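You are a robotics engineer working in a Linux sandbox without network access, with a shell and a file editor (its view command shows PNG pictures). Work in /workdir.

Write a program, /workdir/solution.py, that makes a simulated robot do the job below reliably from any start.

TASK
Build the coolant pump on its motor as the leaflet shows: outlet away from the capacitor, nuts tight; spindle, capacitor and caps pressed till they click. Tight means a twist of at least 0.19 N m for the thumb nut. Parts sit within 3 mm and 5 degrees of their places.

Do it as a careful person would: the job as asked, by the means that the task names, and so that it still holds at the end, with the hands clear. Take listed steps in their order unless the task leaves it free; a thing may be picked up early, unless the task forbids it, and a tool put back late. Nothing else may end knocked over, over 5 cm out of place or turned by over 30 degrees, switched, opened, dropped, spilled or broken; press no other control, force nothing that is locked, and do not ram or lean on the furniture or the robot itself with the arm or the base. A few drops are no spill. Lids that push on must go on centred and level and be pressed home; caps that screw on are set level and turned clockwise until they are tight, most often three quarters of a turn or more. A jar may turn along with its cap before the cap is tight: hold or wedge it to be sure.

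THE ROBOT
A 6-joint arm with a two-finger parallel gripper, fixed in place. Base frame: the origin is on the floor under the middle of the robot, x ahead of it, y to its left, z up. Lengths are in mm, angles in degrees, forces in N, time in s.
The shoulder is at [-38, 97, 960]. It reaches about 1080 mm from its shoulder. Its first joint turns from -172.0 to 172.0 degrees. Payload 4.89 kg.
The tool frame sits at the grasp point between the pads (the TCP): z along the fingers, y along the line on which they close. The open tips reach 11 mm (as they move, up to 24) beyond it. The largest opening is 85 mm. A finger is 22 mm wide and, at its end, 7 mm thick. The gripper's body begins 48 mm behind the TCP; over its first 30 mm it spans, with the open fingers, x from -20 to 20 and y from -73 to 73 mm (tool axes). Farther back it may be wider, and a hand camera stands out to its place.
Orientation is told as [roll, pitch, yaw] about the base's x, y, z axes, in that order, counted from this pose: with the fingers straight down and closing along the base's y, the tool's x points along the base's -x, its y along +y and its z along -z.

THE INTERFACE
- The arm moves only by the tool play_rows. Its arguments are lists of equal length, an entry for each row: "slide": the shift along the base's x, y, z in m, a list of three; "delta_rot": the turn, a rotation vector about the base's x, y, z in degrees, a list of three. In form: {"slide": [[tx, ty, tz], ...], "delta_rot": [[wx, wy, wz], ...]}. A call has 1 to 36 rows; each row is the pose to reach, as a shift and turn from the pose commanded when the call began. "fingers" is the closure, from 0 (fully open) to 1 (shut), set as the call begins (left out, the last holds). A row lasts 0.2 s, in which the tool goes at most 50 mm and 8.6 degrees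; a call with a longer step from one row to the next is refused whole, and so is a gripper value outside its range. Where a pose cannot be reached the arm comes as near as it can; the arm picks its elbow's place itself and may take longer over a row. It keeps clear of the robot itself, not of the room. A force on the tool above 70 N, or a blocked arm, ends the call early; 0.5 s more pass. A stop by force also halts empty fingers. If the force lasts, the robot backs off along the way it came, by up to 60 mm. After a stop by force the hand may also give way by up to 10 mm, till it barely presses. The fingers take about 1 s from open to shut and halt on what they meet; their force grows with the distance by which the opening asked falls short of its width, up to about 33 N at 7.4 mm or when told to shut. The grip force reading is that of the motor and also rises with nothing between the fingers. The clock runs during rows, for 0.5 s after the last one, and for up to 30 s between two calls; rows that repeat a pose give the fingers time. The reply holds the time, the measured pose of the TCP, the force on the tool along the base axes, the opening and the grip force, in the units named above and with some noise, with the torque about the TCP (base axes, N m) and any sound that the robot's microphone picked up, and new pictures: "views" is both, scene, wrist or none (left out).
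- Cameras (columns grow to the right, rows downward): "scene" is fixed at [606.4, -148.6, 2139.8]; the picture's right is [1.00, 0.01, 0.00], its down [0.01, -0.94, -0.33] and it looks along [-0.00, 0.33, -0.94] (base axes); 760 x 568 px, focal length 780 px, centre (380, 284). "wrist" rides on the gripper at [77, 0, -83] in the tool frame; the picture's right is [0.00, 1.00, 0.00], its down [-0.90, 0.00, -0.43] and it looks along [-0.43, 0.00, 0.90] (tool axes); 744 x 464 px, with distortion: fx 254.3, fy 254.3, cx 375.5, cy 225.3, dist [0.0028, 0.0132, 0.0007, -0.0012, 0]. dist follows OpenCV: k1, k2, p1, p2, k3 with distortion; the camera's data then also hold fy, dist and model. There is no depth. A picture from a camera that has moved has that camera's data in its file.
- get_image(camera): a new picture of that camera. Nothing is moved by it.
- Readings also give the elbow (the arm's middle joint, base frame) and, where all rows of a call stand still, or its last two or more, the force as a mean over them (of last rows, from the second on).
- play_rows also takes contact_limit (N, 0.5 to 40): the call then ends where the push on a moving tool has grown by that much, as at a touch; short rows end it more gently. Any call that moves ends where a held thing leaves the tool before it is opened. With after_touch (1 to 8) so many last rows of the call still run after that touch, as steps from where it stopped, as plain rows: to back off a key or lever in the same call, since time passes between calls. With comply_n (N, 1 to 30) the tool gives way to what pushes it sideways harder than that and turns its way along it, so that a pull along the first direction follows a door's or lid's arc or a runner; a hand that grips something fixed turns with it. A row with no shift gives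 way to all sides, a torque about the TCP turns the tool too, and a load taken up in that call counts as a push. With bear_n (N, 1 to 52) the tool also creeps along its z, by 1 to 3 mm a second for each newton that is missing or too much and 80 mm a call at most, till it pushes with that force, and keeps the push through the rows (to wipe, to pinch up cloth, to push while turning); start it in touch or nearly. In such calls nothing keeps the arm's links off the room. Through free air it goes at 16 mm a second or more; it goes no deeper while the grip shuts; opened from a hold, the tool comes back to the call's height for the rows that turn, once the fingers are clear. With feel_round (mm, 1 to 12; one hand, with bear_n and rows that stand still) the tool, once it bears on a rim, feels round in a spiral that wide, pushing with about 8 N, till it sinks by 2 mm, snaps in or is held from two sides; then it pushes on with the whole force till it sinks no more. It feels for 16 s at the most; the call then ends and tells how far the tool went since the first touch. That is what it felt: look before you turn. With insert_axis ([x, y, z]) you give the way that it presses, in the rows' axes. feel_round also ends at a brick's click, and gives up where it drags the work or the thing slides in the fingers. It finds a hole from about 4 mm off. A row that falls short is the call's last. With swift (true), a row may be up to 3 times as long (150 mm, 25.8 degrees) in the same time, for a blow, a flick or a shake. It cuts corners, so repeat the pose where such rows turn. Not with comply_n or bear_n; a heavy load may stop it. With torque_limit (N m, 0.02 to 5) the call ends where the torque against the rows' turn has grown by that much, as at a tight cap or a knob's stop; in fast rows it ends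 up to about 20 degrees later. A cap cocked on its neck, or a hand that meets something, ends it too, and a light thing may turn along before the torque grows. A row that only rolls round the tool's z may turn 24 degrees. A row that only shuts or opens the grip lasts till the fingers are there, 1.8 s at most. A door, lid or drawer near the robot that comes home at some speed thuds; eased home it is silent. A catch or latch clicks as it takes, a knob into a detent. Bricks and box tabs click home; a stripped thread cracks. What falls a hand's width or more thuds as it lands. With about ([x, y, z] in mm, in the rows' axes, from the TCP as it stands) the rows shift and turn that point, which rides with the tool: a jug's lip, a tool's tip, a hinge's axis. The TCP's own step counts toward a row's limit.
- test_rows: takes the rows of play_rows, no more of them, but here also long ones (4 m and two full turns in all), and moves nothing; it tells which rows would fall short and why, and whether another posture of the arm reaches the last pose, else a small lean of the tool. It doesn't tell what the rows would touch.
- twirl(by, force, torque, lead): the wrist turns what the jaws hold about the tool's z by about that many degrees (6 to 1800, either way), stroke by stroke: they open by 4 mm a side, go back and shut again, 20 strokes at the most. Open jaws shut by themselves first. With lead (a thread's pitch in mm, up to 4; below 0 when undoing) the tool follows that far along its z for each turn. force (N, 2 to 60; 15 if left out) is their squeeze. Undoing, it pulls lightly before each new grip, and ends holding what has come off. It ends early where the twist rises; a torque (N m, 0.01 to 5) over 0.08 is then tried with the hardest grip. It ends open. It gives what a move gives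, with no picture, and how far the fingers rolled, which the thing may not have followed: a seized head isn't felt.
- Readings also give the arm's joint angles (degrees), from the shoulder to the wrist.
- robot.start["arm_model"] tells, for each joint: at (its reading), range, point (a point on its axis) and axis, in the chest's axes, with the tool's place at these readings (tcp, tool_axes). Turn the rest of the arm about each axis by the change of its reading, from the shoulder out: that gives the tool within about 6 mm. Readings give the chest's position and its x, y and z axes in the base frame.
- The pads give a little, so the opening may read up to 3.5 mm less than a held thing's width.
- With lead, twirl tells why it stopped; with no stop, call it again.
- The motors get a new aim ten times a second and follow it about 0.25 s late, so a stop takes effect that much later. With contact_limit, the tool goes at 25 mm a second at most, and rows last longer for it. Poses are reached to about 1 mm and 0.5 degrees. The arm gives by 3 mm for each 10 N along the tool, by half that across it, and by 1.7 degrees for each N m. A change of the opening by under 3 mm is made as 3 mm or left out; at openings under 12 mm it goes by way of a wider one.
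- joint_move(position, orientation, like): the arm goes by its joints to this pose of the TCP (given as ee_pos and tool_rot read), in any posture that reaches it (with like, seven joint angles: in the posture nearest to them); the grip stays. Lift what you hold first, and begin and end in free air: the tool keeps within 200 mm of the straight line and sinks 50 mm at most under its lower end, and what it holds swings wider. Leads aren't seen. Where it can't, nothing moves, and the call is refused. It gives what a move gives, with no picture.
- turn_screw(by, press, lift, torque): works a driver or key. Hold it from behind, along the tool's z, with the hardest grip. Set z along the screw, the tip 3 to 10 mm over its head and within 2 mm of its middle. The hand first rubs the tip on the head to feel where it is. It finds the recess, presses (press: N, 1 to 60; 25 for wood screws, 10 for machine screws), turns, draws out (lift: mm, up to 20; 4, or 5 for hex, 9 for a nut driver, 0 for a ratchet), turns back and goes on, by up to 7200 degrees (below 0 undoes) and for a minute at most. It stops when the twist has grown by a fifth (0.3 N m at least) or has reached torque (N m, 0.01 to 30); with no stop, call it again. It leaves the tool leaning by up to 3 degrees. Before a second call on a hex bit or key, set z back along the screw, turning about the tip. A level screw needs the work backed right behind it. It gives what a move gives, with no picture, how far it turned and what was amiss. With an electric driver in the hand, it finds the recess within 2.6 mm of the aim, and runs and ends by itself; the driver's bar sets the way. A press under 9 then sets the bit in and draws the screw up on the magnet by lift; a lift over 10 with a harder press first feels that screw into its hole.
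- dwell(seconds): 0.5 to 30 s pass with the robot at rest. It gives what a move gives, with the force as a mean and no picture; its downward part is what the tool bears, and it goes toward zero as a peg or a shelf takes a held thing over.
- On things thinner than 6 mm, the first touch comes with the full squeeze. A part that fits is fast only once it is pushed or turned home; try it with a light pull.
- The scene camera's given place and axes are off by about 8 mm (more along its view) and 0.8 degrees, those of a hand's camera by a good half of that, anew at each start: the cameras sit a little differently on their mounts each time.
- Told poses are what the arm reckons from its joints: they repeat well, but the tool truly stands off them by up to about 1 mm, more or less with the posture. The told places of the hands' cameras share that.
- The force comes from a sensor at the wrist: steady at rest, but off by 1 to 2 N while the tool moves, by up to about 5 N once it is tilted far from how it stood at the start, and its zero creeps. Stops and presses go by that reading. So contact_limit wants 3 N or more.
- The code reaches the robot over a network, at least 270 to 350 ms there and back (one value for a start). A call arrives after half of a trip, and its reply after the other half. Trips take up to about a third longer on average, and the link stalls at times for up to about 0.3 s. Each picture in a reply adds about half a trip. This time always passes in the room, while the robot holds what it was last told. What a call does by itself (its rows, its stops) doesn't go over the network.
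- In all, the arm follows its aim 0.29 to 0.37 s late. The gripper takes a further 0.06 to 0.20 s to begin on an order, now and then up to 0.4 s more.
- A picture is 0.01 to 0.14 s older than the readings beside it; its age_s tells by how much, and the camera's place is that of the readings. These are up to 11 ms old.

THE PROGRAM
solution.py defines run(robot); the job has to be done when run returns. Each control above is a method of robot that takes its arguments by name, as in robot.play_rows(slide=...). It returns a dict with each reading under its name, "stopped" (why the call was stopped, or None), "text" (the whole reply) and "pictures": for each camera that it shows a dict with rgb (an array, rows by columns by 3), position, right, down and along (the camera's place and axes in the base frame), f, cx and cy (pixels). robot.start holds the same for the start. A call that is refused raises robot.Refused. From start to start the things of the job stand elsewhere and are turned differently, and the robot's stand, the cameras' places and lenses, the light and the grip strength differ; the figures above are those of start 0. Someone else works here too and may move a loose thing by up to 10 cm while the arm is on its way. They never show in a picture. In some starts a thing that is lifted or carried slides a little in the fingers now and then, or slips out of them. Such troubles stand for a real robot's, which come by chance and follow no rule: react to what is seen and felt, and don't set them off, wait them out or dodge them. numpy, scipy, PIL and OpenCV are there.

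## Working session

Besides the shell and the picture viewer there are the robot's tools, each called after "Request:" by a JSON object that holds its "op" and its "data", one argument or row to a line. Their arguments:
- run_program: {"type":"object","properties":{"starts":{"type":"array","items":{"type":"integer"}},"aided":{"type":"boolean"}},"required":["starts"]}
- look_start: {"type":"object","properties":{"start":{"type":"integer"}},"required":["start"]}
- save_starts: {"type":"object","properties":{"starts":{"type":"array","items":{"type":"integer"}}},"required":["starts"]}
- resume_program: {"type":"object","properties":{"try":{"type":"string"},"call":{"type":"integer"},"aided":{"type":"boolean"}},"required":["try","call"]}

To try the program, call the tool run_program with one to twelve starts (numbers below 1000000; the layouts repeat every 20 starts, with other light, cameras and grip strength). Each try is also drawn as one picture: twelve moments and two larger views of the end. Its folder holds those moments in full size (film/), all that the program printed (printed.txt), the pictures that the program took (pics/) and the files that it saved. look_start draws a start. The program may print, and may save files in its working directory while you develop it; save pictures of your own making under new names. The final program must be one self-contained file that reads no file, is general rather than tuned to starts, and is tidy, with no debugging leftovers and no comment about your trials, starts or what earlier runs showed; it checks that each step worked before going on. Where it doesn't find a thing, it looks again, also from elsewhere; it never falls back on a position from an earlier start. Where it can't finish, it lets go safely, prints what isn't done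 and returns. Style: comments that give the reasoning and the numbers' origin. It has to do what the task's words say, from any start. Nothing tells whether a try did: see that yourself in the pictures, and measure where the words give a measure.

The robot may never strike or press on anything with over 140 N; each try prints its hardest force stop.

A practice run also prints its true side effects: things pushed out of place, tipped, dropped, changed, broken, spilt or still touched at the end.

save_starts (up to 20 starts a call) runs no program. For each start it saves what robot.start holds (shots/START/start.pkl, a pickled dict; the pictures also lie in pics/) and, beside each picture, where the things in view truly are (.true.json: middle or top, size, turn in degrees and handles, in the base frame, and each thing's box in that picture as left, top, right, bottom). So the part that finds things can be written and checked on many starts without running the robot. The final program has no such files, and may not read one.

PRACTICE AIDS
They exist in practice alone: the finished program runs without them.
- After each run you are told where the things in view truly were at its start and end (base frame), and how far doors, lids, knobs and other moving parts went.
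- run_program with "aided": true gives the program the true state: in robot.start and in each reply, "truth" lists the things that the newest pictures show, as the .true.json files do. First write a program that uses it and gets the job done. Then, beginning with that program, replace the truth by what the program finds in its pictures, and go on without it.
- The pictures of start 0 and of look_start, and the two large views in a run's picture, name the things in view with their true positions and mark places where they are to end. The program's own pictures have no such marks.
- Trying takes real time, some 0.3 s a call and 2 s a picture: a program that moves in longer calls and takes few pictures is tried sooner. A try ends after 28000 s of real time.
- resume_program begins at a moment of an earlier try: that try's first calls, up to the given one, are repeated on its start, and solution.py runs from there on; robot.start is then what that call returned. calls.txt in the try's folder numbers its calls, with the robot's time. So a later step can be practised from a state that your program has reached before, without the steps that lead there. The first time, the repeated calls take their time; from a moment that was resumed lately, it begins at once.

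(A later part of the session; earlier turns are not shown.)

Request:
{"op": "run_program", "data": {
  "starts": [127,128,129,131,132,133,134,135,120,122,123,125],
  "aided": true
}}

```text
start 127: the program ran to its end; ended at 6825 s after 1204 calls; force stops 0; side effects: mp nut2 on the floor; picture: runs/036_start127/film.png
truly, at the start (base frame, mm): pump motor middle [524.0, 559.0, 816.0], turned -46.0 degrees; magnet can middle [222.0, 686.0, 770.0], turned 123.0 degrees; thrust washer middle [327.0, 609.0, 761.0], turned -49.0 degrees; magnet impeller middle [647.0, 617.0, 758.0], turned -18.0 degrees; thrust washer middle [287.0, 654.0, 761.0], turned -49.0 degrees; casing seal middle [360.0, 777.0, 762.0], turned -49.0 degrees; pump casing middle [722.0, 464.0, 787.0], turned -127.0 degrees; ceramic spindle middle [372.0, 648.0, 782.0], turned -49.0 degrees; thumb nut middle [869.0, 264.0, 747.0], turned 108.0 degrees; thumb nut middle [385.0, 529.0, 747.0], turned 136.0 degrees; thumb nut middle [690.0, 316.0, 757.0], turned 82.0 degrees; thumb nut middle [364.0, 442.0, 747.0], turned -42.0 degrees; port cap middle [440.0, 382.0, 748.0], turned -86.0 degrees; port cap middle [520.0, 361.0, 748.0], turned 48.0 degrees; motor capacitor middle [193.0, 763.0, 752.0], turned -166.0 degrees; parts board middle [344.0, 703.0, 761.0], turned -49.0 degrees
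truly, at the end (base frame, mm): pump motor middle [524.0, 559.0, 816.0], turned -46.0 degrees; pump casing middle [549.0, 534.0, 881.0], turned -46.0 degrees; thumb nut middle [869.0, 264.0, 747.0], turned 108.0 degrees; thumb nut middle [486.0, 547.0, 891.0], turned 105.0 degrees; thumb nut middle [586.0, 545.0, 891.0], turned -74.0 degrees; port cap middle [537.0, 547.0, 913.0], turned -81.0 degrees; port cap middle [586.0, 497.0, 913.0], turned -62.0 degrees; motor capacitor middle [474.0, 610.0, 849.0], turned -179.0 degrees; leaflet middle [772.0, 738.0, 873.0], turned -47.0 degrees; parts board middle [344.0, 703.0, 761.0], turned -49.0 degrees
thrust washer: the part slipped out of the fingers
step 3 FAILED
thrust washer: no thrust washer is to be seen
thrust washer: no thrust washer is to be seen
thrust washer: no thrust washer is to be seen
thrust washer: the fingers did not close on the thrust washer
thrust washer: no thrust washer is to be seen
thrust washer: no thrust washer is to be seen
step 4 FAILED
seal: the part slipped out of the fingers
seal: the seal does not go in
thumb nut: the part slipped out of the fingers
port cap: the part slipped out of the fingers
port cap: the port cap has slid in the fingers
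capacitor: the part slipped out of the fingers
all done
t 6824.5 real 7612 in calls 4589 pics 710

start 128: the program ran to its end; ended at 3087 s after 607 calls; force stops 1, the hardest at 70 N; side effects: none; picture: runs/036_start128/film.png
truly, at the start (base frame, mm): pump motor middle [560.0, 452.0, 816.0], turned 47.0 degrees; magnet can middle [311.0, 376.0, 760.0], turned -78.0 degrees; thrust washer middle [354.0, 487.0, 761.0], turned -42.0 degrees; magnet impeller middle [215.0, 545.0, 758.0], turned -93.0 degrees; thrust washer middle [310.0, 528.0, 761.0], turned -42.0 degrees; casing seal middle [368.0, 658.0, 762.0], turned -42.0 degrees; pump casing middle [807.0, 55.0, 783.0], turned -125.0 degrees; ceramic spindle middle [395.0, 532.0, 782.0], turned -42.0 degrees; thumb nut middle [654.0, 362.0, 747.0], turned 34.0 degrees; thumb nut middle [527.0, 279.0, 747.0], turned -30.0 degrees; thumb nut middle [806.0, 396.0, 747.0], turned 161.0 degrees; thumb nut middle [765.0, 180.0, 757.0], turned 85.0 degrees; port cap middle [700.0, -4.0, 754.0], turned 36.0 degrees; port cap middle [389.0, 275.0, 748.0], turned 110.0 degrees; motor capacitor middle [531.0, 591.0, 752.0], turned -57.0 degrees; parts board middle [710.0, 156.0, 748.0], turned -48.0 degrees
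truly, at the end (base frame, mm): pump motor middle [560.0, 452.0, 816.0], turned 47.0 degrees; casing seal middle [210.0, 720.0, 742.0], turned 150.0 degrees; pump casing middle [584.0, 478.0, 881.0], turned 47.0 degrees; thumb nut middle [571.0, 515.0, 891.0], turned -140.0 degrees; thumb nut middle [574.0, 415.0, 891.0], turned -72.0 degrees; thumb nut middle [806.0, 396.0, 747.0], turned 161.0 degrees; thumb nut middle [765.0, 180.0, 757.0], turned 85.0 degrees; port cap middle [620.0, 516.0, 913.0], turned 86.0 degrees; port cap middle [572.0, 465.0, 913.0], turned 110.0 degrees; motor capacitor middle [511.0, 399.0, 849.0], turned 145.0 degrees; leaflet middle [678.0, 669.0, 873.0], turned -49.0 degrees; parts board middle [710.0, 156.0, 748.0], turned -48.0 degrees; parts board middle [361.0, 583.0, 761.0], turned -42.0 degrees
thrust washer: the part slipped out of the fingers
seal: the part slipped out of the fingers
seal: the seal has slid in the fingers
seal: the seal did not come to rest on the mat
seal: the seal did not come to rest on the mat
seal: the seal did not come to rest on the mat
step 5 FAILED
thumb nut: the part slipped out of the fingers
port cap: the part slipped out of the fingers
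capacitor: the part slipped out of the fingers
capacitor: the arm did not get there: stopped in row 3: the force on the tool passed its limit at 70 N (the readings are from after the stop); the commanded pose is now the measured one
all done
t 3086.6 real 3976 in calls 2946 pics 280

start 129: the program ran to its end; ended at 3244 s after 652 calls; force stops 0; side effects: none; picture: runs/036_start129/film.png
truly, at the start (base frame, mm): pump motor middle [531.0, 573.0, 816.0], turned 44.0 degrees; magnet can middle [479.0, 706.0, 763.0], turned -52.0 degrees; thrust washer middle [303.0, 563.0, 761.0], turned -40.0 degrees; magnet impeller middle [212.0, 698.0, 768.0], turned -121.0 degrees; thrust washer middle [257.0, 602.0, 761.0], turned -40.0 degrees; casing seal middle [310.0, 734.0, 762.0], turned -40.0 degrees; pump casing middle [734.0, 396.0, 787.0], turned -53.0 degrees; ceramic spindle middle [342.0, 608.0, 782.0], turned -40.0 degrees; thumb nut middle [495.0, 382.0, 747.0], turned -17.0 degrees; thumb nut middle [847.0, 309.0, 757.0], turned 78.0 degrees; thumb nut middle [707.0, 284.0, 757.0], turned -174.0 degrees; thumb nut middle [397.0, 510.0, 747.0], turned 172.0 degrees; port cap middle [722.0, 157.0, 753.0], turned 165.0 degrees; port cap middle [517.0, 318.0, 748.0], turned 84.0 degrees; motor capacitor middle [272.0, 829.0, 752.0], turned 31.0 degrees
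truly, at the end (base frame, mm): pump motor middle [531.0, 573.0, 816.0], turned 44.0 degrees; pump casing middle [557.0, 597.0, 881.0], turned 44.0 degrees; thumb nut middle [543.0, 535.0, 891.0], turned -49.0 degrees; thumb nut middle [847.0, 309.0, 757.0], turned 78.0 degrees; thumb nut middle [707.0, 284.0, 757.0], turned -174.0 degrees; thumb nut middle [545.0, 635.0, 891.0], turned 140.0 degrees; port cap middle [595.0, 634.0, 913.0], turned 176.0 degrees; port cap middle [544.0, 585.0, 913.0], turned 97.0 degrees; motor capacitor middle [479.0, 524.0, 849.0], turned -10.0 degrees; leaflet middle [708.0, 714.0, 873.0], turned -43.0 degrees; parts board middle [306.0, 659.0, 761.0], turned -40.0 degrees; parts board middle [737.0, 320.0, 748.0], turned -42.0 degrees
spindle: the part slipped out of the fingers
seal: the part slipped out of the fingers
seal: the seal has slid in the fingers
seal: the fingers did not close on the seal
thumb nut: the part slipped out of the fingers
port cap: the part slipped out of the fingers
capacitor: the part slipped out of the fingers
all done
t 3243.6 real 4318 in calls 2827 pics 301

start 131: the program ran to its end; ended at 6798 s after 1377 calls; force stops 0; side effects: none; picture: runs/036_start131/film.png
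truly, at the start (base frame, mm): pump motor middle [510.0, 410.0, 816.0], turned -53.0 degrees; magnet can middle [317.0, 327.0, 760.0], turned -149.0 degrees; thrust washer middle [342.0, 472.0, 761.0], turned -43.0 degrees; magnet impeller middle [375.0, 754.0, 758.0], turned 85.0 degrees; thrust washer middle [298.0, 512.0, 761.0], turned -43.0 degrees; casing seal middle [357.0, 642.0, 762.0], turned -43.0 degrees; pump casing middle [828.0, 256.0, 787.0], turned -176.0 degrees; ceramic spindle middle [383.0, 516.0, 782.0], turned -43.0 degrees; thumb nut middle [672.0, 50.0, 747.0], turned 18.0 degrees; thumb nut middle [621.0, 322.0, 747.0], turned 12.0 degrees; thumb nut middle [683.0, 418.0, 747.0], turned 68.0 degrees; thumb nut middle [530.0, 185.0, 747.0], turned -41.0 degrees; port cap middle [569.0, 130.0, 748.0], turned 168.0 degrees; port cap middle [494.0, 255.0, 748.0], turned 132.0 degrees; motor capacitor middle [237.0, 559.0, 762.0], turned 141.0 degrees; parts board middle [736.0, 221.0, 748.0], turned -49.0 degrees
truly, at the end (base frame, mm): 
thrust washer: the part slipped out of the fingers
thrust washer: there is no way to take hold of the thrust washer
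thrust washer: there is no way to take hold of the thrust washer
thrust washer: there is no way to take hold of the thrust washer
thrust washer: there is no way to take hold of the thrust washer
step 4 FAILED
seal: the part slipped out of the fingers
seal: the seal has slid in the fingers
thumb nut: the part slipped out of the fingers
thumb nut: the thumb nut could not be set upright
thumb nut: the thumb nut could not be set upright
thumb nut: the thumb nut could not be set upright
thumb nut: the part slipped out of the fingers
step 7 FAILED
port cap: the part slipped out of the fingers
port cap: there is no clear way for the arm
port cap: there is no clear way for the arm
port cap: there is no clear way for the arm
port cap: there is no clear way for the arm
port cap: there is no clear way for the arm
port cap: there is no clear way for the arm
step 12 FAILED
capacitor: the part slipped out of the fingers
all done
t 6797.7 real 7175 in calls 3968 pics 757

start 132: the program ran to its end; ended at 3227 s after 677 calls; force stops 0; side effects: none; picture: runs/036_start132/film.png
truly, at the start (base frame, mm): pump motor middle [481.0, 295.0, 816.0], turned -48.0 degrees; magnet can middle [180.0, 544.0, 770.0], turned 125.0 degrees; thrust washer middle [247.0, 419.0, 761.0], turned -65.0 degrees; magnet impeller middle [543.0, 431.0, 758.0], turned 18.0 degrees; thrust washer middle [222.0, 474.0, 761.0], turned -65.0 degrees; casing seal middle [326.0, 571.0, 762.0], turned -65.0 degrees; pump casing middle [785.0, 184.0, 787.0], turned 39.0 degrees; ceramic spindle middle [302.0, 444.0, 782.0], turned -65.0 degrees; thumb nut middle [616.0, 379.0, 747.0], turned -116.0 degrees; thumb nut middle [711.0, 57.0, 757.0], turned -116.0 degrees; thumb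 nut middle [624.0, 243.0, 757.0], turned -97.0 degrees; thumb nut middle [781.0, 21.0, 747.0], turned -94.0 degrees; port cap middle [606.0, 62.0, 758.0], turned 109.0 degrees; port cap middle [550.0, 89.0, 758.0], turned 166.0 degrees; motor capacitor middle [214.0, 697.0, 753.0], turned 103.0 degrees; parts board middle [659.0, 141.0, 748.0], turned -43.0 degrees
truly, at the end (base frame, mm): pump motor middle [481.0, 295.0, 816.0], turned -48.0 degrees; pump casing middle [505.0, 270.0, 881.0], turned -48.0 degrees; thumb nut middle [542.0, 280.0, 891.0], turned -69.0 degrees; thumb nut middle [711.0, 57.0, 757.0], turned -116.0 degrees; thumb nut middle [442.0, 285.0, 891.0], turned 163.0 degrees; thumb nut middle [781.0, 21.0, 747.0], turned -94.0 degrees; port cap middle [540.0, 231.0, 913.0], turned 119.0 degrees; port cap middle [493.0, 283.0, 913.0], turned -93.0 degrees; motor capacitor middle [432.0, 349.0, 849.0], turned -108.0 degrees; leaflet middle [710.0, 526.0, 873.0], turned -46.0 degrees; parts board middle [290.0, 505.0, 761.0], turned -65.0 degrees; parts board middle [659.0, 141.0, 748.0], turned -43.0 degrees
spindle: the part slipped out of the fingers
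thrust washer: the part slipped out of the fingers
seal: the part slipped out of the fingers
thumb nut: the part slipped out of the fingers
port cap: the part slipped out of the fingers
capacitor: the part slipped out of the fingers
capacitor: the part slipped out of the fingers
all done
t 3226.7 real 4045 in calls 2844 pics 324

start 133: the program ran to its end; ended at 2778 s after 576 calls; force stops 1, the hardest at 70 N; side effects: none; picture: runs/036_start133/film.png
truly, at the start (base frame, mm): pump motor middle [496.0, 341.0, 816.0], turned -50.0 degrees; magnet can middle [478.0, 554.0, 760.0], turned 117.0 degrees; thrust washer middle [280.0, 482.0, 761.0], turned -54.0 degrees; magnet impeller middle [395.0, 437.0, 758.0], turned 32.0 degrees; thrust washer middle [244.0, 530.0, 761.0], turned -54.0 degrees; casing seal middle [327.0, 646.0, 762.0], turned -54.0 degrees; pump casing middle [704.0, -50.0, 781.0], turned -36.0 degrees; ceramic spindle middle [328.0, 517.0, 782.0], turned -54.0 degrees; thumb nut middle [720.0, 56.0, 757.0], turned 13.0 degrees; thumb nut middle [412.0, 180.0, 747.0], turned -82.0 degrees; thumb nut middle [308.0, 297.0, 747.0], turned -166.0 degrees; thumb nut middle [496.0, 172.0, 747.0], turned 139.0 degrees; port cap middle [751.0, 98.0, 758.0], turned 47.0 degrees; port cap middle [626.0, 188.0, 758.0], turned -63.0 degrees; motor capacitor middle [378.0, 610.0, 762.0], turned 24.0 degrees
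truly, at the end (base frame, mm): 
thrust washer: the part slipped out of the fingers
seal: the part slipped out of the fingers
thumb nut: the part slipped out of the fingers
thumb nut: the part slipped out of the fingers
thumb nut: the part slipped out of the fingers
port cap: the part slipped out of the fingers
port cap: the part slipped out of the fingers
capacitor: the part slipped out of the fingers
capacitor: the arm did not get there: stopped in row 4: the force on the tool passed its limit at 70 N (the readings are from after the stop); the commanded pose is now the measured one
all done
t 2777.8 real 3674 in calls 2632 pics 299

start 134: the program ran to its end; ended at 3173 s after 661 calls; force stops 0; side effects: none; picture: runs/036_start134/film.png
truly, at the start (base frame, mm): pump motor middle [396.0, 348.0, 816.0], turned -179.0 degrees; magnet can middle [118.0, 382.0, 760.0], turned -3.0 degrees; thrust washer middle [168.0, 424.0, 761.0], turned -41.0 degrees; magnet impeller middle [298.0, 619.0, 758.0], turned -30.0 degrees; thrust washer middle [123.0, 463.0, 761.0], turned -41.0 degrees; casing seal middle [177.0, 595.0, 762.0], turned -41.0 degrees; pump casing middle [681.0, 137.0, 787.0], turned -157.0 degrees; ceramic spindle middle [207.0, 469.0, 782.0], turned -41.0 degrees; thumb nut middle [506.0, 44.0, 747.0], turned -90.0 degrees; thumb nut middle [298.0, 221.0, 747.0], turned 80.0 degrees; thumb nut middle [578.0, 10.0, 751.0], turned -74.0 degrees; thumb nut middle [413.0, 129.0, 747.0], turned 82.0 degrees; port cap middle [511.0, 245.0, 754.0], turned 119.0 degrees; port cap middle [645.0, 338.0, 753.0], turned -125.0 degrees; motor capacitor middle [58.0, 569.0, 758.0], turned 139.0 degrees; parts board middle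 [172.0, 520.0, 761.0], turned -41.0 degrees
truly, at the end (base frame, mm): pump motor middle [396.0, 348.0, 816.0], turned -179.0 degrees; pump casing middle [361.0, 348.0, 881.0], turned -179.0 degrees; thumb nut middle [506.0, 44.0, 747.0], turned -90.0 degrees; thumb nut middle [344.0, 312.0, 891.0], turned 122.0 degrees; thumb nut middle [580.0, 11.0, 752.0], turned -68.0 degrees; thumb nut middle [414.0, 384.0, 891.0], turned 99.0 degrees; port cap middle [558.0, 369.0, 754.0], turned 29.0 degrees; port cap middle [309.0, 347.0, 913.0], turned -116.0 degrees; motor capacitor middle [469.0, 348.0, 849.0], turned -80.0 degrees; leaflet middle [584.0, 658.0, 873.0], turned -53.0 degrees; parts board middle [172.0, 519.0, 761.0], turned -41.0 degrees; parts board middle [614.0, 174.0, 748.0], turned -52.0 degrees
spindle: the part slipped out of the fingers
thrust washer: the part slipped out of the fingers
seal: the part slipped out of the fingers
thumb nut: the part slipped out of the fingers
port cap: the part slipped out of the fingers
port cap: the port cap has slid in the fingers
port cap: the port cap has slid in the fingers
port cap: the port cap has slid in the fingers
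port cap: the port cap has slid in the fingers
step 11 FAILED
capacitor: the part slipped out of the fingers
capacitor: the capacitor is not in the fingers
all done
t 3172.4 real 3926 in calls 2785 pics 336

start 135: the program ran to its end; ended at 4930 s after 946 calls; force stops 0; side effects: none; picture: runs/036_start135/film.png
truly, at the start (base frame, mm): pump motor middle [531.0, 519.0, 816.0], turned 46.0 degrees; magnet can middle [393.0, 400.0, 760.0], turned 15.0 degrees; thrust washer middle [296.0, 510.0, 761.0], turned -51.0 degrees; magnet impeller middle [230.0, 768.0, 758.0], turned -158.0 degrees; thrust washer middle [258.0, 556.0, 761.0], turned -51.0 degrees; casing seal middle [335.0, 676.0, 762.0], turned -51.0 degrees; pump casing middle [840.0, 297.0, 787.0], turned -123.0 degrees; ceramic spindle middle [342.0, 547.0, 782.0], turned -51.0 degrees; thumb nut middle [612.0, 424.0, 747.0], turned 79.0 degrees; thumb nut middle [660.0, 305.0, 758.0], turned -25.0 degrees; thumb nut middle [738.0, 192.0, 757.0], turned -56.0 degrees; thumb nut middle [491.0, 307.0, 747.0], turned -83.0 degrees; port cap middle [613.0, 110.0, 748.0], turned 157.0 degrees; port cap middle [537.0, 331.0, 748.0], turned 130.0 degrees; motor capacitor middle [249.0, 668.0, 762.0], turned 145.0 degrees
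truly, at the end (base frame, mm): pump motor middle [531.0, 519.0, 816.0], turned 46.0 degrees; pump casing middle [556.0, 545.0, 881.0], turned 46.0 degrees; thumb nut middle [542.0, 582.0, 891.0], turned 91.0 degrees; thumb nut middle [660.0, 305.0, 758.0], turned -25.0 degrees; thumb nut middle [738.0, 192.0, 757.0], turned -56.0 degrees; thumb nut middle [544.0, 481.0, 891.0], turned -77.0 degrees; port cap middle [543.0, 532.0, 913.0], turned -172.0 degrees; port cap middle [539.0, 462.0, 760.0], turned -4.0 degrees; motor capacitor middle [481.0, 467.0, 849.0], turned -128.0 degrees; leaflet middle [716.0, 724.0, 873.0], turned -36.0 degrees; parts board middle [317.0, 604.0, 761.0], turned -51.0 degrees; parts board middle [741.0, 281.0, 748.0], turned -31.0 degrees
spindle: the part slipped out of the fingers
seal: the part slipped out of the fingers
thumb nut: the part slipped out of the fingers
port cap: the part slipped out of the fingers
port cap: there is no clear way for the arm
port cap: there is no clear way for the arm
port cap: there is no clear way for the arm
port cap: there is no clear way for the arm
port cap: there is no clear way for the arm
port cap: there is no clear way for the arm
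step 12 FAILED
capacitor: the part slipped out of the fingers
all done
t 4929.6 real 6274 in calls 3534 pics 550

start 120: the program ran to its end; ended at 3330 s after 690 calls; force stops 0; side effects: none; picture: runs/036_start120/film.png
truly, at the start (base frame, mm): pump motor middle [582.0, 394.0, 816.0], turned -45.0 degrees; magnet can middle [450.0, 734.0, 760.0], turned -134.0 degrees; thrust washer middle [371.0, 475.0, 761.0], turned -38.0 degrees; magnet impeller middle [521.0, 524.0, 758.0], turned -145.0 degrees; thrust washer middle [323.0, 512.0, 761.0], turned -38.0 degrees; casing seal middle [371.0, 646.0, 762.0], turned -38.0 degrees; pump casing middle [927.0, 164.0, 787.0], turned 47.0 degrees; ceramic spindle middle [407.0, 522.0, 782.0], turned -38.0 degrees; thumb nut middle [804.0, 344.0, 752.0], turned -142.0 degrees; thumb nut middle [453.0, 264.0, 747.0], turned -2.0 degrees; thumb nut middle [694.0, 33.0, 747.0], turned -13.0 degrees; thumb nut middle [734.0, 430.0, 747.0], turned 30.0 degrees; port cap middle [818.0, 49.0, 754.0], turned -108.0 degrees; port cap middle [605.0, 236.0, 748.0], turned -39.0 degrees; motor capacitor middle [193.0, 552.0, 752.0], turned -81.0 degrees; parts board middle [805.0, 188.0, 748.0], turned -53.0 degrees
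truly, at the end (base frame, mm): pump motor middle [581.0, 394.0, 816.0], turned -45.0 degrees; pump casing middle [606.0, 370.0, 881.0], turned -45.0 degrees; thumb nut middle [804.0, 344.0, 752.0], turned -142.0 degrees; thumb nut middle [544.0, 382.0, 891.0], turned -15.0 degrees; thumb nut middle [694.0, 33.0, 747.0], turned -13.0 degrees; thumb nut middle [644.0, 382.0, 891.0], turned 154.0 degrees; port cap middle [643.0, 333.0, 913.0], turned 96.0 degrees; port cap middle [594.0, 383.0, 913.0], turned -41.0 degrees; motor capacitor middle [530.0, 446.0, 849.0], turned -19.0 degrees; leaflet middle [905.0, 504.0, 873.0], turned -33.0 degrees; parts board middle [369.0, 571.0, 761.0], turned -38.0 degrees
spindle: the part slipped out of the fingers
seal: the part slipped out of the fingers
seal: the part slipped out of the fingers
seal: the part slipped out of the fingers
thumb nut: the part slipped out of the fingers
port cap: the part slipped out of the fingers
capacitor: the part slipped out of the fingers
all done
t 3329.6 real 4275 in calls 2971 pics 334

start 122: the program ran to its end; ended at 7792 s after 1456 calls; force stops 0; side effects: mp cap2 on the floor; mp capacitor on the floor; picture: runs/036_start122/film.png
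truly, at the start (base frame, mm): pump motor middle [330.0, 437.0, 816.0], turned 168.0 degrees; magnet can middle [544.0, 518.0, 760.0], turned 140.0 degrees; thrust washer middle [221.0, 609.0, 761.0], turned -42.0 degrees; magnet impeller middle [432.0, 671.0, 758.0], turned -167.0 degrees; thrust washer middle [177.0, 649.0, 761.0], turned -42.0 degrees; casing seal middle [234.0, 779.0, 762.0], turned -42.0 degrees; pump casing middle [655.0, 335.0, 787.0], turned -61.0 degrees; ceramic spindle middle [261.0, 653.0, 782.0], turned -42.0 degrees; thumb nut middle [598.0, 266.0, 757.0], turned -115.0 degrees; thumb nut middle [535.0, 211.0, 757.0], turned 104.0 degrees; thumb nut middle [659.0, 192.0, 757.0], turned 21.0 degrees; thumb nut middle [452.0, 566.0, 747.0], turned -31.0 degrees; port cap middle [617.0, 154.0, 758.0], turned -141.0 degrees; port cap middle [382.0, 279.0, 748.0], turned -39.0 degrees; motor capacitor middle [100.0, 622.0, 752.0], turned -82.0 degrees
truly, at the end (base frame, mm): pump motor middle [331.0, 437.0, 816.0], turned 168.0 degrees; pump casing middle [297.0, 445.0, 881.0], turned 167.0 degrees; thumb nut middle [598.0, 266.0, 757.0], turned -115.0 degrees; thumb nut middle [356.0, 467.0, 891.0], turned 85.0 degrees; thumb nut middle [659.0, 192.0, 757.0], turned 21.0 degrees; thumb nut middle [271.0, 413.0, 891.0], turned -22.0 degrees; port cap middle [314.0, 441.0, 913.0], turned -94.0 degrees; motor capacitor middle [123.0, 260.0, 13.0], turned -114.0 degrees; parts board middle [580.0, 245.0, 748.0], turned -57.0 degrees
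thrust washer: the part slipped out of the fingers
seal: the part slipped out of the fingers
thumb nut: the part slipped out of the fingers
port cap: the part slipped out of the fingers
port cap: no port cap is to be seen
port cap: no port cap is to be seen
port cap: no port cap is to be seen
port cap: no port cap is to be seen
port cap: no port cap is to be seen
port cap: there is no way to take hold of the port cap
step 12 FAILED
capacitor: the part slipped out of the fingers
capacitor: the fingers did not close on the capacitor
capacitor: the fingers did not close on the capacitor
capacitor: the fingers did not close on the capacitor
capacitor: the fingers did not close on the capacitor
capacitor: no capacitor is to be seen
step 13 FAILED
all done
t 7791.9 real 9106 in calls 5064 pics 920

start 123: the program ran to its end; ended at 2947 s after 611 calls; force stops 0; side effects: none; picture: runs/036_start123/film.png
truly, at the start (base frame, mm): pump motor middle [485.0, 357.0, 816.0], turned 50.0 degrees; magnet can middle [216.0, 535.0, 760.0], turned 147.0 degrees; thrust washer middle [324.0, 592.0, 761.0], turned -35.0 degrees; magnet impeller middle [616.0, 566.0, 758.0], turned 103.0 degrees; thrust washer middle [275.0, 627.0, 761.0], turned -35.0 degrees; casing seal middle [317.0, 763.0, 762.0], turned -35.0 degrees; pump casing middle [762.0, 368.0, 787.0], turned -139.0 degrees; ceramic spindle middle [359.0, 641.0, 782.0], turned -35.0 degrees; thumb nut middle [860.0, 344.0, 752.0], turned -137.0 degrees; thumb nut middle [400.0, 457.0, 747.0], turned 166.0 degrees; thumb nut middle [618.0, 173.0, 747.0], turned -3.0 degrees; thumb nut middle [850.0, 225.0, 751.0], turned -125.0 degrees; port cap middle [565.0, 202.0, 748.0], turned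 -136.0 degrees; port cap middle [614.0, 479.0, 748.0], turned 150.0 degrees; motor capacitor middle [188.0, 662.0, 762.0], turned -172.0 degrees; parts board middle [319.0, 688.0, 761.0], turned -35.0 degrees
truly, at the end (base frame, mm): pump motor middle [485.0, 357.0, 816.0], turned 50.0 degrees; pump casing middle [507.0, 384.0, 881.0], turned 50.0 degrees; thumb nut middle [860.0, 345.0, 752.0], turned -139.0 degrees; thumb nut middle [492.0, 420.0, 891.0], turned 80.0 degrees; thumb nut middle [501.0, 321.0, 891.0], turned 10.0 degrees; thumb nut middle [850.0, 225.0, 751.0], turned -125.0 degrees; port cap middle [541.0, 424.0, 913.0], turned -116.0 degrees; port cap middle [496.0, 370.0, 913.0], turned 180.0 degrees; motor capacitor middle [441.0, 302.0, 853.0], turned -154.0 degrees; parts board middle [740.0, 284.0, 748.0], turned -47.0 degrees
spindle: the part slipped out of the fingers
seal: the part slipped out of the fingers
thumb nut: the part slipped out of the fingers
port cap: the part slipped out of the fingers
capacitor: the part slipped out of the fingers
step 13 FAILED
all done
t 2946.8 real 3991 in calls 2881 pics 272

start 125: the program ran to its end; ended at 5100 s after 987 calls; force stops 0; side effects: mp seal on the floor; mp capacitor on the floor; picture: runs/036_start125/film.png
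truly, at the start (base frame, mm): pump motor middle [433.0, 307.0, 816.0], turned 46.0 degrees; magnet can middle [113.0, 450.0, 763.0], turned -180.0 degrees; thrust washer middle [273.0, 383.0, 761.0], turned -50.0 degrees; magnet impeller middle [351.0, 661.0, 758.0], turned -62.0 degrees; thrust washer middle [235.0, 429.0, 761.0], turned -50.0 degrees; casing seal middle [310.0, 550.0, 762.0], turned -50.0 degrees; pump casing middle [725.0, 231.0, 787.0], turned -165.0 degrees; ceramic spindle middle [319.0, 422.0, 782.0], turned -50.0 degrees; thumb nut middle [654.0, -53.0, 747.0], turned 141.0 degrees; thumb nut middle [553.0, 497.0, 747.0], turned -77.0 degrees; thumb nut middle [777.0, 128.0, 757.0], turned 32.0 degrees; thumb nut middle [593.0, 378.0, 747.0], turned 100.0 degrees; port cap middle [705.0, 14.0, 754.0], turned -11.0 degrees; port cap middle [488.0, 185.0, 748.0], turned 114.0 degrees; motor capacitor middle [482.0, 523.0, 752.0], turned 150.0 degrees; parts board middle [292.0, 477.0, 761.0], turned -50.0 degrees
truly, at the end (base frame, mm): pump motor middle [433.0, 309.0, 816.0], turned 45.0 degrees; pump casing middle [458.0, 334.0, 881.0], turned 45.0 degrees; thumb nut middle [654.0, -53.0, 747.0], turned 141.0 degrees; thumb nut middle [445.0, 271.0, 891.0], turned -92.0 degrees; thumb nut middle [777.0, 128.0, 757.0], turned 32.0 degrees; thumb nut middle [446.0, 371.0, 891.0], turned 79.0 degrees; port cap middle [495.0, 371.0, 913.0], turned -85.0 degrees; port cap middle [445.0, 321.0, 913.0], turned 102.0 degrees; parts board middle [292.0, 477.0, 761.0], turned -50.0 degrees; leaflet middle [721.0, 593.0, 873.0], turned -40.0 degrees
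thrust washer: the part slipped out of the fingers
seal: the part slipped out of the fingers
seal: there is no clear way for the arm
seal: the seal has slid in the fingers
seal: there is no room to set the seal down
seal: there is no room to set the seal down
step 5 FAILED
thumb nut: the part slipped out of the fingers
port cap: the part slipped out of the fingers
capacitor: the arm did not get there: stopped in row 10: the arm was blocked (forearm on something outside); the commanded pose is now the measured one
capacitor: the arm did not get there: stopped in row 11: the arm was blocked (forearm on something outside); the commanded pose is now the measured one
capacitor: the arm did not get there: stopped in row 11: the arm was blocked (forearm on something outside); the commanded pose is now the measured one
capacitor: the part slipped out of the fingers
capacitor: no capacitor is to be seen
capacitor: no capacitor is to be seen
step 13 FAILED
all done
t 5099.4 real 6000 in calls 3671 pics 538
```

```bash
cd /workdir
cat > dev/lg.sh <<'E'
#!/bin/sh
# lg.sh RUN K [K2]: the log of steps K..K2
awk -v a=$2 -v b=${3:-$2} 'BEGIN{k=0} k>=a && k<=b {print} /== state/{k=$5} /== state 9 /{k=11}' runs/$1/log.txt | grep -v "pump d\|tour\|survey \|pump views" | cut -c1-${W:-140}
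E
chmod +x dev/lg.sh; dev/lg.sh 036_start127 2 3 | grep -v "hold d" | head -44; for s in 128 133 123; do echo == $s; dev/lg.sh 036_start$s 13 | tail -32 | head -30; done
```

```text
[63 300] inspect thrust washer -> thrust washer at [327.  609.6 761.2] err [-0.   0.6  0.2] lean 0/0 sh 0.69 ev 93
[69 317] picked tilt -0.00 slant 0.00 width 18.00
[71 334] DROP hover [536.2 546.7 884.8] from goal [ 0. -0. 10.]
[73 337] TROUBLE Trouble('the part slipped out of the fingers')
[83 372] recovered [('t washer', 535.0, 545.0, 916.0, 0), ('t washer', 287.0, 654.0, 761.0, 0), ('t washer', 527.0, 539.0, 826.0, 90)]
[85 411] locate [-0.2  0.1 -3.6] 0.19 0.70 0.00
[89 432] inspect thrust washer -> None
[93 456] inspect thrust washer -> thrust washer at [287.1 654.8 761.2] err [0.1 0.8 0.2] lean 0/0 sh 0.67 ev 92
[101 483] picked tilt -0.00 slant 0.00 width 18.00
[107 510] lower False 129.32 [ 0.3 -0.2  0.1] off [0.2 0.5] False
[108 513] lower False 116.02 [0.4 0.3 0.1] off [0.2 0.6] False
[112 522] locate [-0.3 -0.1  1.2] 0.38 0.39 0.78
[112 522] == state 3 call 112 real 753
[116 542] inspect impeller -> impeller at [646.9 617.6 757.8] err [-0.1  0.6 -0.2] lean 0/0 sh 0.77 ev 175
[124 582] picked tilt -0.00 slant 0.00 width 41.10
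[129 605] lower False 126.76 [ 0.6 -0.2  4. ] off [-0.1  0.3] False
[130 611] lower False 93.06 [ 0.3 -0.5 17.5] off [-0.3  1.1] False
[134 621] locate [-1.   0.5  4.1] 1.24 0.74 1.00
[138 635] push 0.84 93.58 10.50 False
[139 637] push 7.97 93.38 10.50 False
[140 639] push 15.35 93.08 10.50 False
[141 641] push 21.45 93.08 10.50 False
[142 642] push 29.30 92.88 10.50 False
[143 644] push 37.01 92.58 10.80 False
[144 646] push 44.58 92.38 10.80 False
[145 648] push 48.80 92.28 10.80 False
[146 650] push 51.04 92.18 11.10 False
[151 662] locate [-0.4  1.6  3.4] 1.47 0.69 1.00
[155 676] push 0.63 93.58 10.50 False
[156 678] push 7.73 93.38 10.50 False
[157 679] push 15.47 92.98 10.50 False
[158 681] push 21.97 92.88 10.50 False
[159 683] push 30.09 92.78 10.50 False
[160 685] push 37.96 92.58 10.50 False
[161 687] push 45.69 92.68 10.80 False
[162 689] push 49.47 92.58 10.80 False
[163 690] push 51.45 92.48 10.80 False
[168 702] locate [-0.   1.5  3.2] 2.14 0.69 1.00
[172 716] push 0.69 93.68 10.50 False
[173 718] push 7.72 93.48 10.50 False
[174 720] push 15.57 93.18 10.50 False
[175 722] push 21.93 92.88 10.50 False
[176 724] push 30.07 92.68 10.50 False
[177 726] push 37.96 92.58 10.50 False
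== 128
[525 2727] inspect capacitor -> capacitor at [530.7 593.4 752.1] err [0.7 0.4 0.1] lean 90/90 sh 0.63 ev 203
[534 2769] dragged [ 0.6  0.4 -0.1]
[538 2788] inspect capacitor -> capacitor at [564.  608.3 752.3] err [-0.   0.3  0.3] lean 89/90 sh 0.62 ev 197
[544 2817] DROP rise [585.4 627.5 771. ] from goal [ 74.5 228.5 -62.8]
[547 2822] TROUBLE Trouble('the part slipped out of the fingers')
[560 2874] recovered [('apacitor', 557.0, 605.0, 753.0, 90)]
[564 2913] inspect capacitor -> capacitor at [556.8 605.2 752.8] err [-0.2  0.2 -0.2] lean 89/90 sh 0.67 ev 234
[571 2948] hold d [0.2 0.1 0.1] 0 sh 0.58 0.00 w 24.90 at [551.  613.1 796.7] err [-0.   0.1  0.7] lean 90/90
[571 2948] picked tilt -34.21 slant 55.00 width 24.90
[573 2968] hold d [ 0.  -0.1  0.2] 0 sh 0.55 0.04 w 24.90 at [511.3 399.4 968.4] err [0.3 0.4 0.4] lean 1/1
[575 2974] hold d [ 0.1 -0.1  0.1] 0 sh 0.51 0.03 w 24.90 at [511.1 399.3 872.5] err [-0.9  0.3 -0.5] lean 0/1
[577 2981] lower False 86.88 [-1.4  1.7  5.5] off [-0.1  0.4] False
[578 2984] lower True 84.73 [-1.5  1.5 -0.4] off [0.4 0.1] False
[583 3001] locate [ 0.  -0.1  3.4] 0.39 0.64 0.80
[587 3014] push 0.47 85.10 0.00 False
[588 3016] push 8.19 84.90 0.00 False
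[589 3018] push 16.89 84.89 0.00 False
[590 3019] push 24.62 84.19 0.00 False
[591 3021] TROUBLE Trouble('the arm did not get there: stopped in row 3: the force on the tool passed its limit at 70 N (the readings are fr
[603 3062] recovered [('apacitor', 511.0, 399.0, 849.0, 0)]
[605 3081] locate [ 0.4  0.3 -0.7] 0.47 0.71 0.89
[605 3081] == state 14 call 605 real 3974
== 133
[496 2446] inspect capacitor -> capacitor at [377.  609.4 762.5] lean 91 sh 0.65 ev 216
[503 2479] hold d [-1.  -0.  -0.1] 0 sh 0.62 0.02 w 24.40 at [377.1 610.  806.7] lean 91
[503 2479] picked tilt 40.93 slant -50.00 width 24.40
[503 2479] DROP near [417.9 440.8 891.2] from goal [-30.4  45.6  57.5]
[506 2490] TROUBLE Trouble('the part slipped out of the fingers')
[519 2536] recovered []
[521 2559] locate [1.9 0.8 3.3] 1.37 0.45 0.94
[532 2602] inspect capacitor -> capacitor at [372.3 444.8 752.6] lean 89 sh 0.62 ev 189
[540 2638] hold d [-0.3  0.1 -0.1] 0 sh 0.40 0.05 w 24.80 at [371.9 444.4 796.7] lean 89
[540 2638] picked tilt 48.78 slant -40.00 width 24.80
[542 2657] hold d [-0.3 -0.   0. ] 0 sh 0.53 0.10 w 24.80 at [448.5 395.5 968.7] lean 1
[544 2664] hold d [-0.2  0.   0. ] 0 sh 0.60 -0.00 w 24.80 at [448.4 395.5 872.2] lean 0
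[546 2671] lower False 86.48 [ 0.5 -2.7  7.5] off [-0.6 -0.3] False
[547 2673] lower True 84.48 [ 1.8 -2.2  1.9] off [-0.6 -0.4] False
[551 2684] locate [-0.1 -0.1  3.5] 0.58 0.73 0.83
[555 2699] push 0.31 84.48 0.00 False
[556 2701] push 9.04 84.48 0.00 False
[557 2703] push 18.39 84.37 0.00 False
[558 2704] TROUBLE Trouble('the arm did not get there: stopped in row 4: the force on the tool passed its limit at 70 N (the readings are fr
[572 2751] recovered []
[574 2772] locate [-2.7  0.2 -1.7] 1.77 0.60 0.98
[574 2772] == state 14 call 574 real 3671
== 123
[553 2818] push 9.87 88.62 0.00 False
[554 2819] push 19.28 88.32 0.00 False
[555 2821] push 29.25 88.22 0.00 False
[556 2823] push 37.43 87.82 0.00 False
[557 2825] push 47.27 87.62 0.00 False
[558 2827] push 52.01 87.52 0.00 False
[563 2838] locate [ 2.5 -0.3 10.2] 1.62 0.65 1.00
[567 2850] push 0.06 88.02 0.00 False
[568 2851] push 9.46 87.92 0.00 False
[569 2853] push 19.44 87.82 0.00 False
[570 2855] push 29.13 87.62 0.00 False
[571 2857] push 39.23 87.52 0.00 False
[572 2859] push 48.58 87.32 0.00 False
[573 2861] push 51.82 87.22 0.00 False
[578 2872] locate [ 0.1  0.3 11.9] 3.36 0.71 1.00
[582 2883] push 0.82 87.62 0.00 False
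[583 2885] push 9.61 87.52 0.00 False
[584 2887] push 19.63 87.42 0.00 False
[585 2889] push 29.26 87.32 0.00 False
[586 2891] push 38.78 87.12 0.00 False
[587 2893] push 47.09 86.92 0.00 False
[588 2894] push 51.99 86.82 0.00 False
[593 2906] locate [-0.   0.1 10.5] 3.44 0.70 1.00
[597 2917] push 0.02 87.02 0.00 False
[598 2919] push 9.17 86.92 0.00 False
[599 2921] push 19.08 86.82 0.00 False
[600 2923] push 28.89 86.52 0.00 False
[601 2925] push 36.17 86.02 0.00 False
[602 2927] push 45.93 85.92 0.00 False
[603 2929] push 50.92 85.72 0.00 False
```

```bash
cd /workdir; ls; ls bak dev; wc -l src/*.py
```

```text
__pycache__
all_truth.txt
bak
build.py
core.py
dev
pics
runs
shots
solution.py
src
start0
t0.py
t1.py
v
bak:
solution_033.py
src_030
src_031
src_032
src_033
src_036

dev:
__pycache__
ba.py
close_test.py
cmp.py
comb_test.py
d_drop.py
d_flat.py
d_job.py
d_pull.py
d_spin.py
d_survey.py
d_x.py
ed.py
exp.py
hold_test.py
job.py
lg.sh
lost_test.py
mock.py
pics.py
plan_test.py
rec.py
s0.pkl
show.py
survey_test.py
t0.py
t1.py
t45.py
t49.py
t50.py
t51.py
t52.py
t53.py
t54.py
t55.py
t56.py
t60.py
t61.py
t62.py
t63.py
t64.py
t65.py
t66.py
t67.py
t68.py
t69.py
t70.py
tools.py
    23 src/a_head.py
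   202 src/b_geom.py
   147 src/c_shapes.py
   300 src/d_vision.py
   361 src/e_bench.py
   209 src/f_arm.py
   217 src/g_scout.py
   344 src/h_handler.py
   332 src/i_job.py
  2135 total
```

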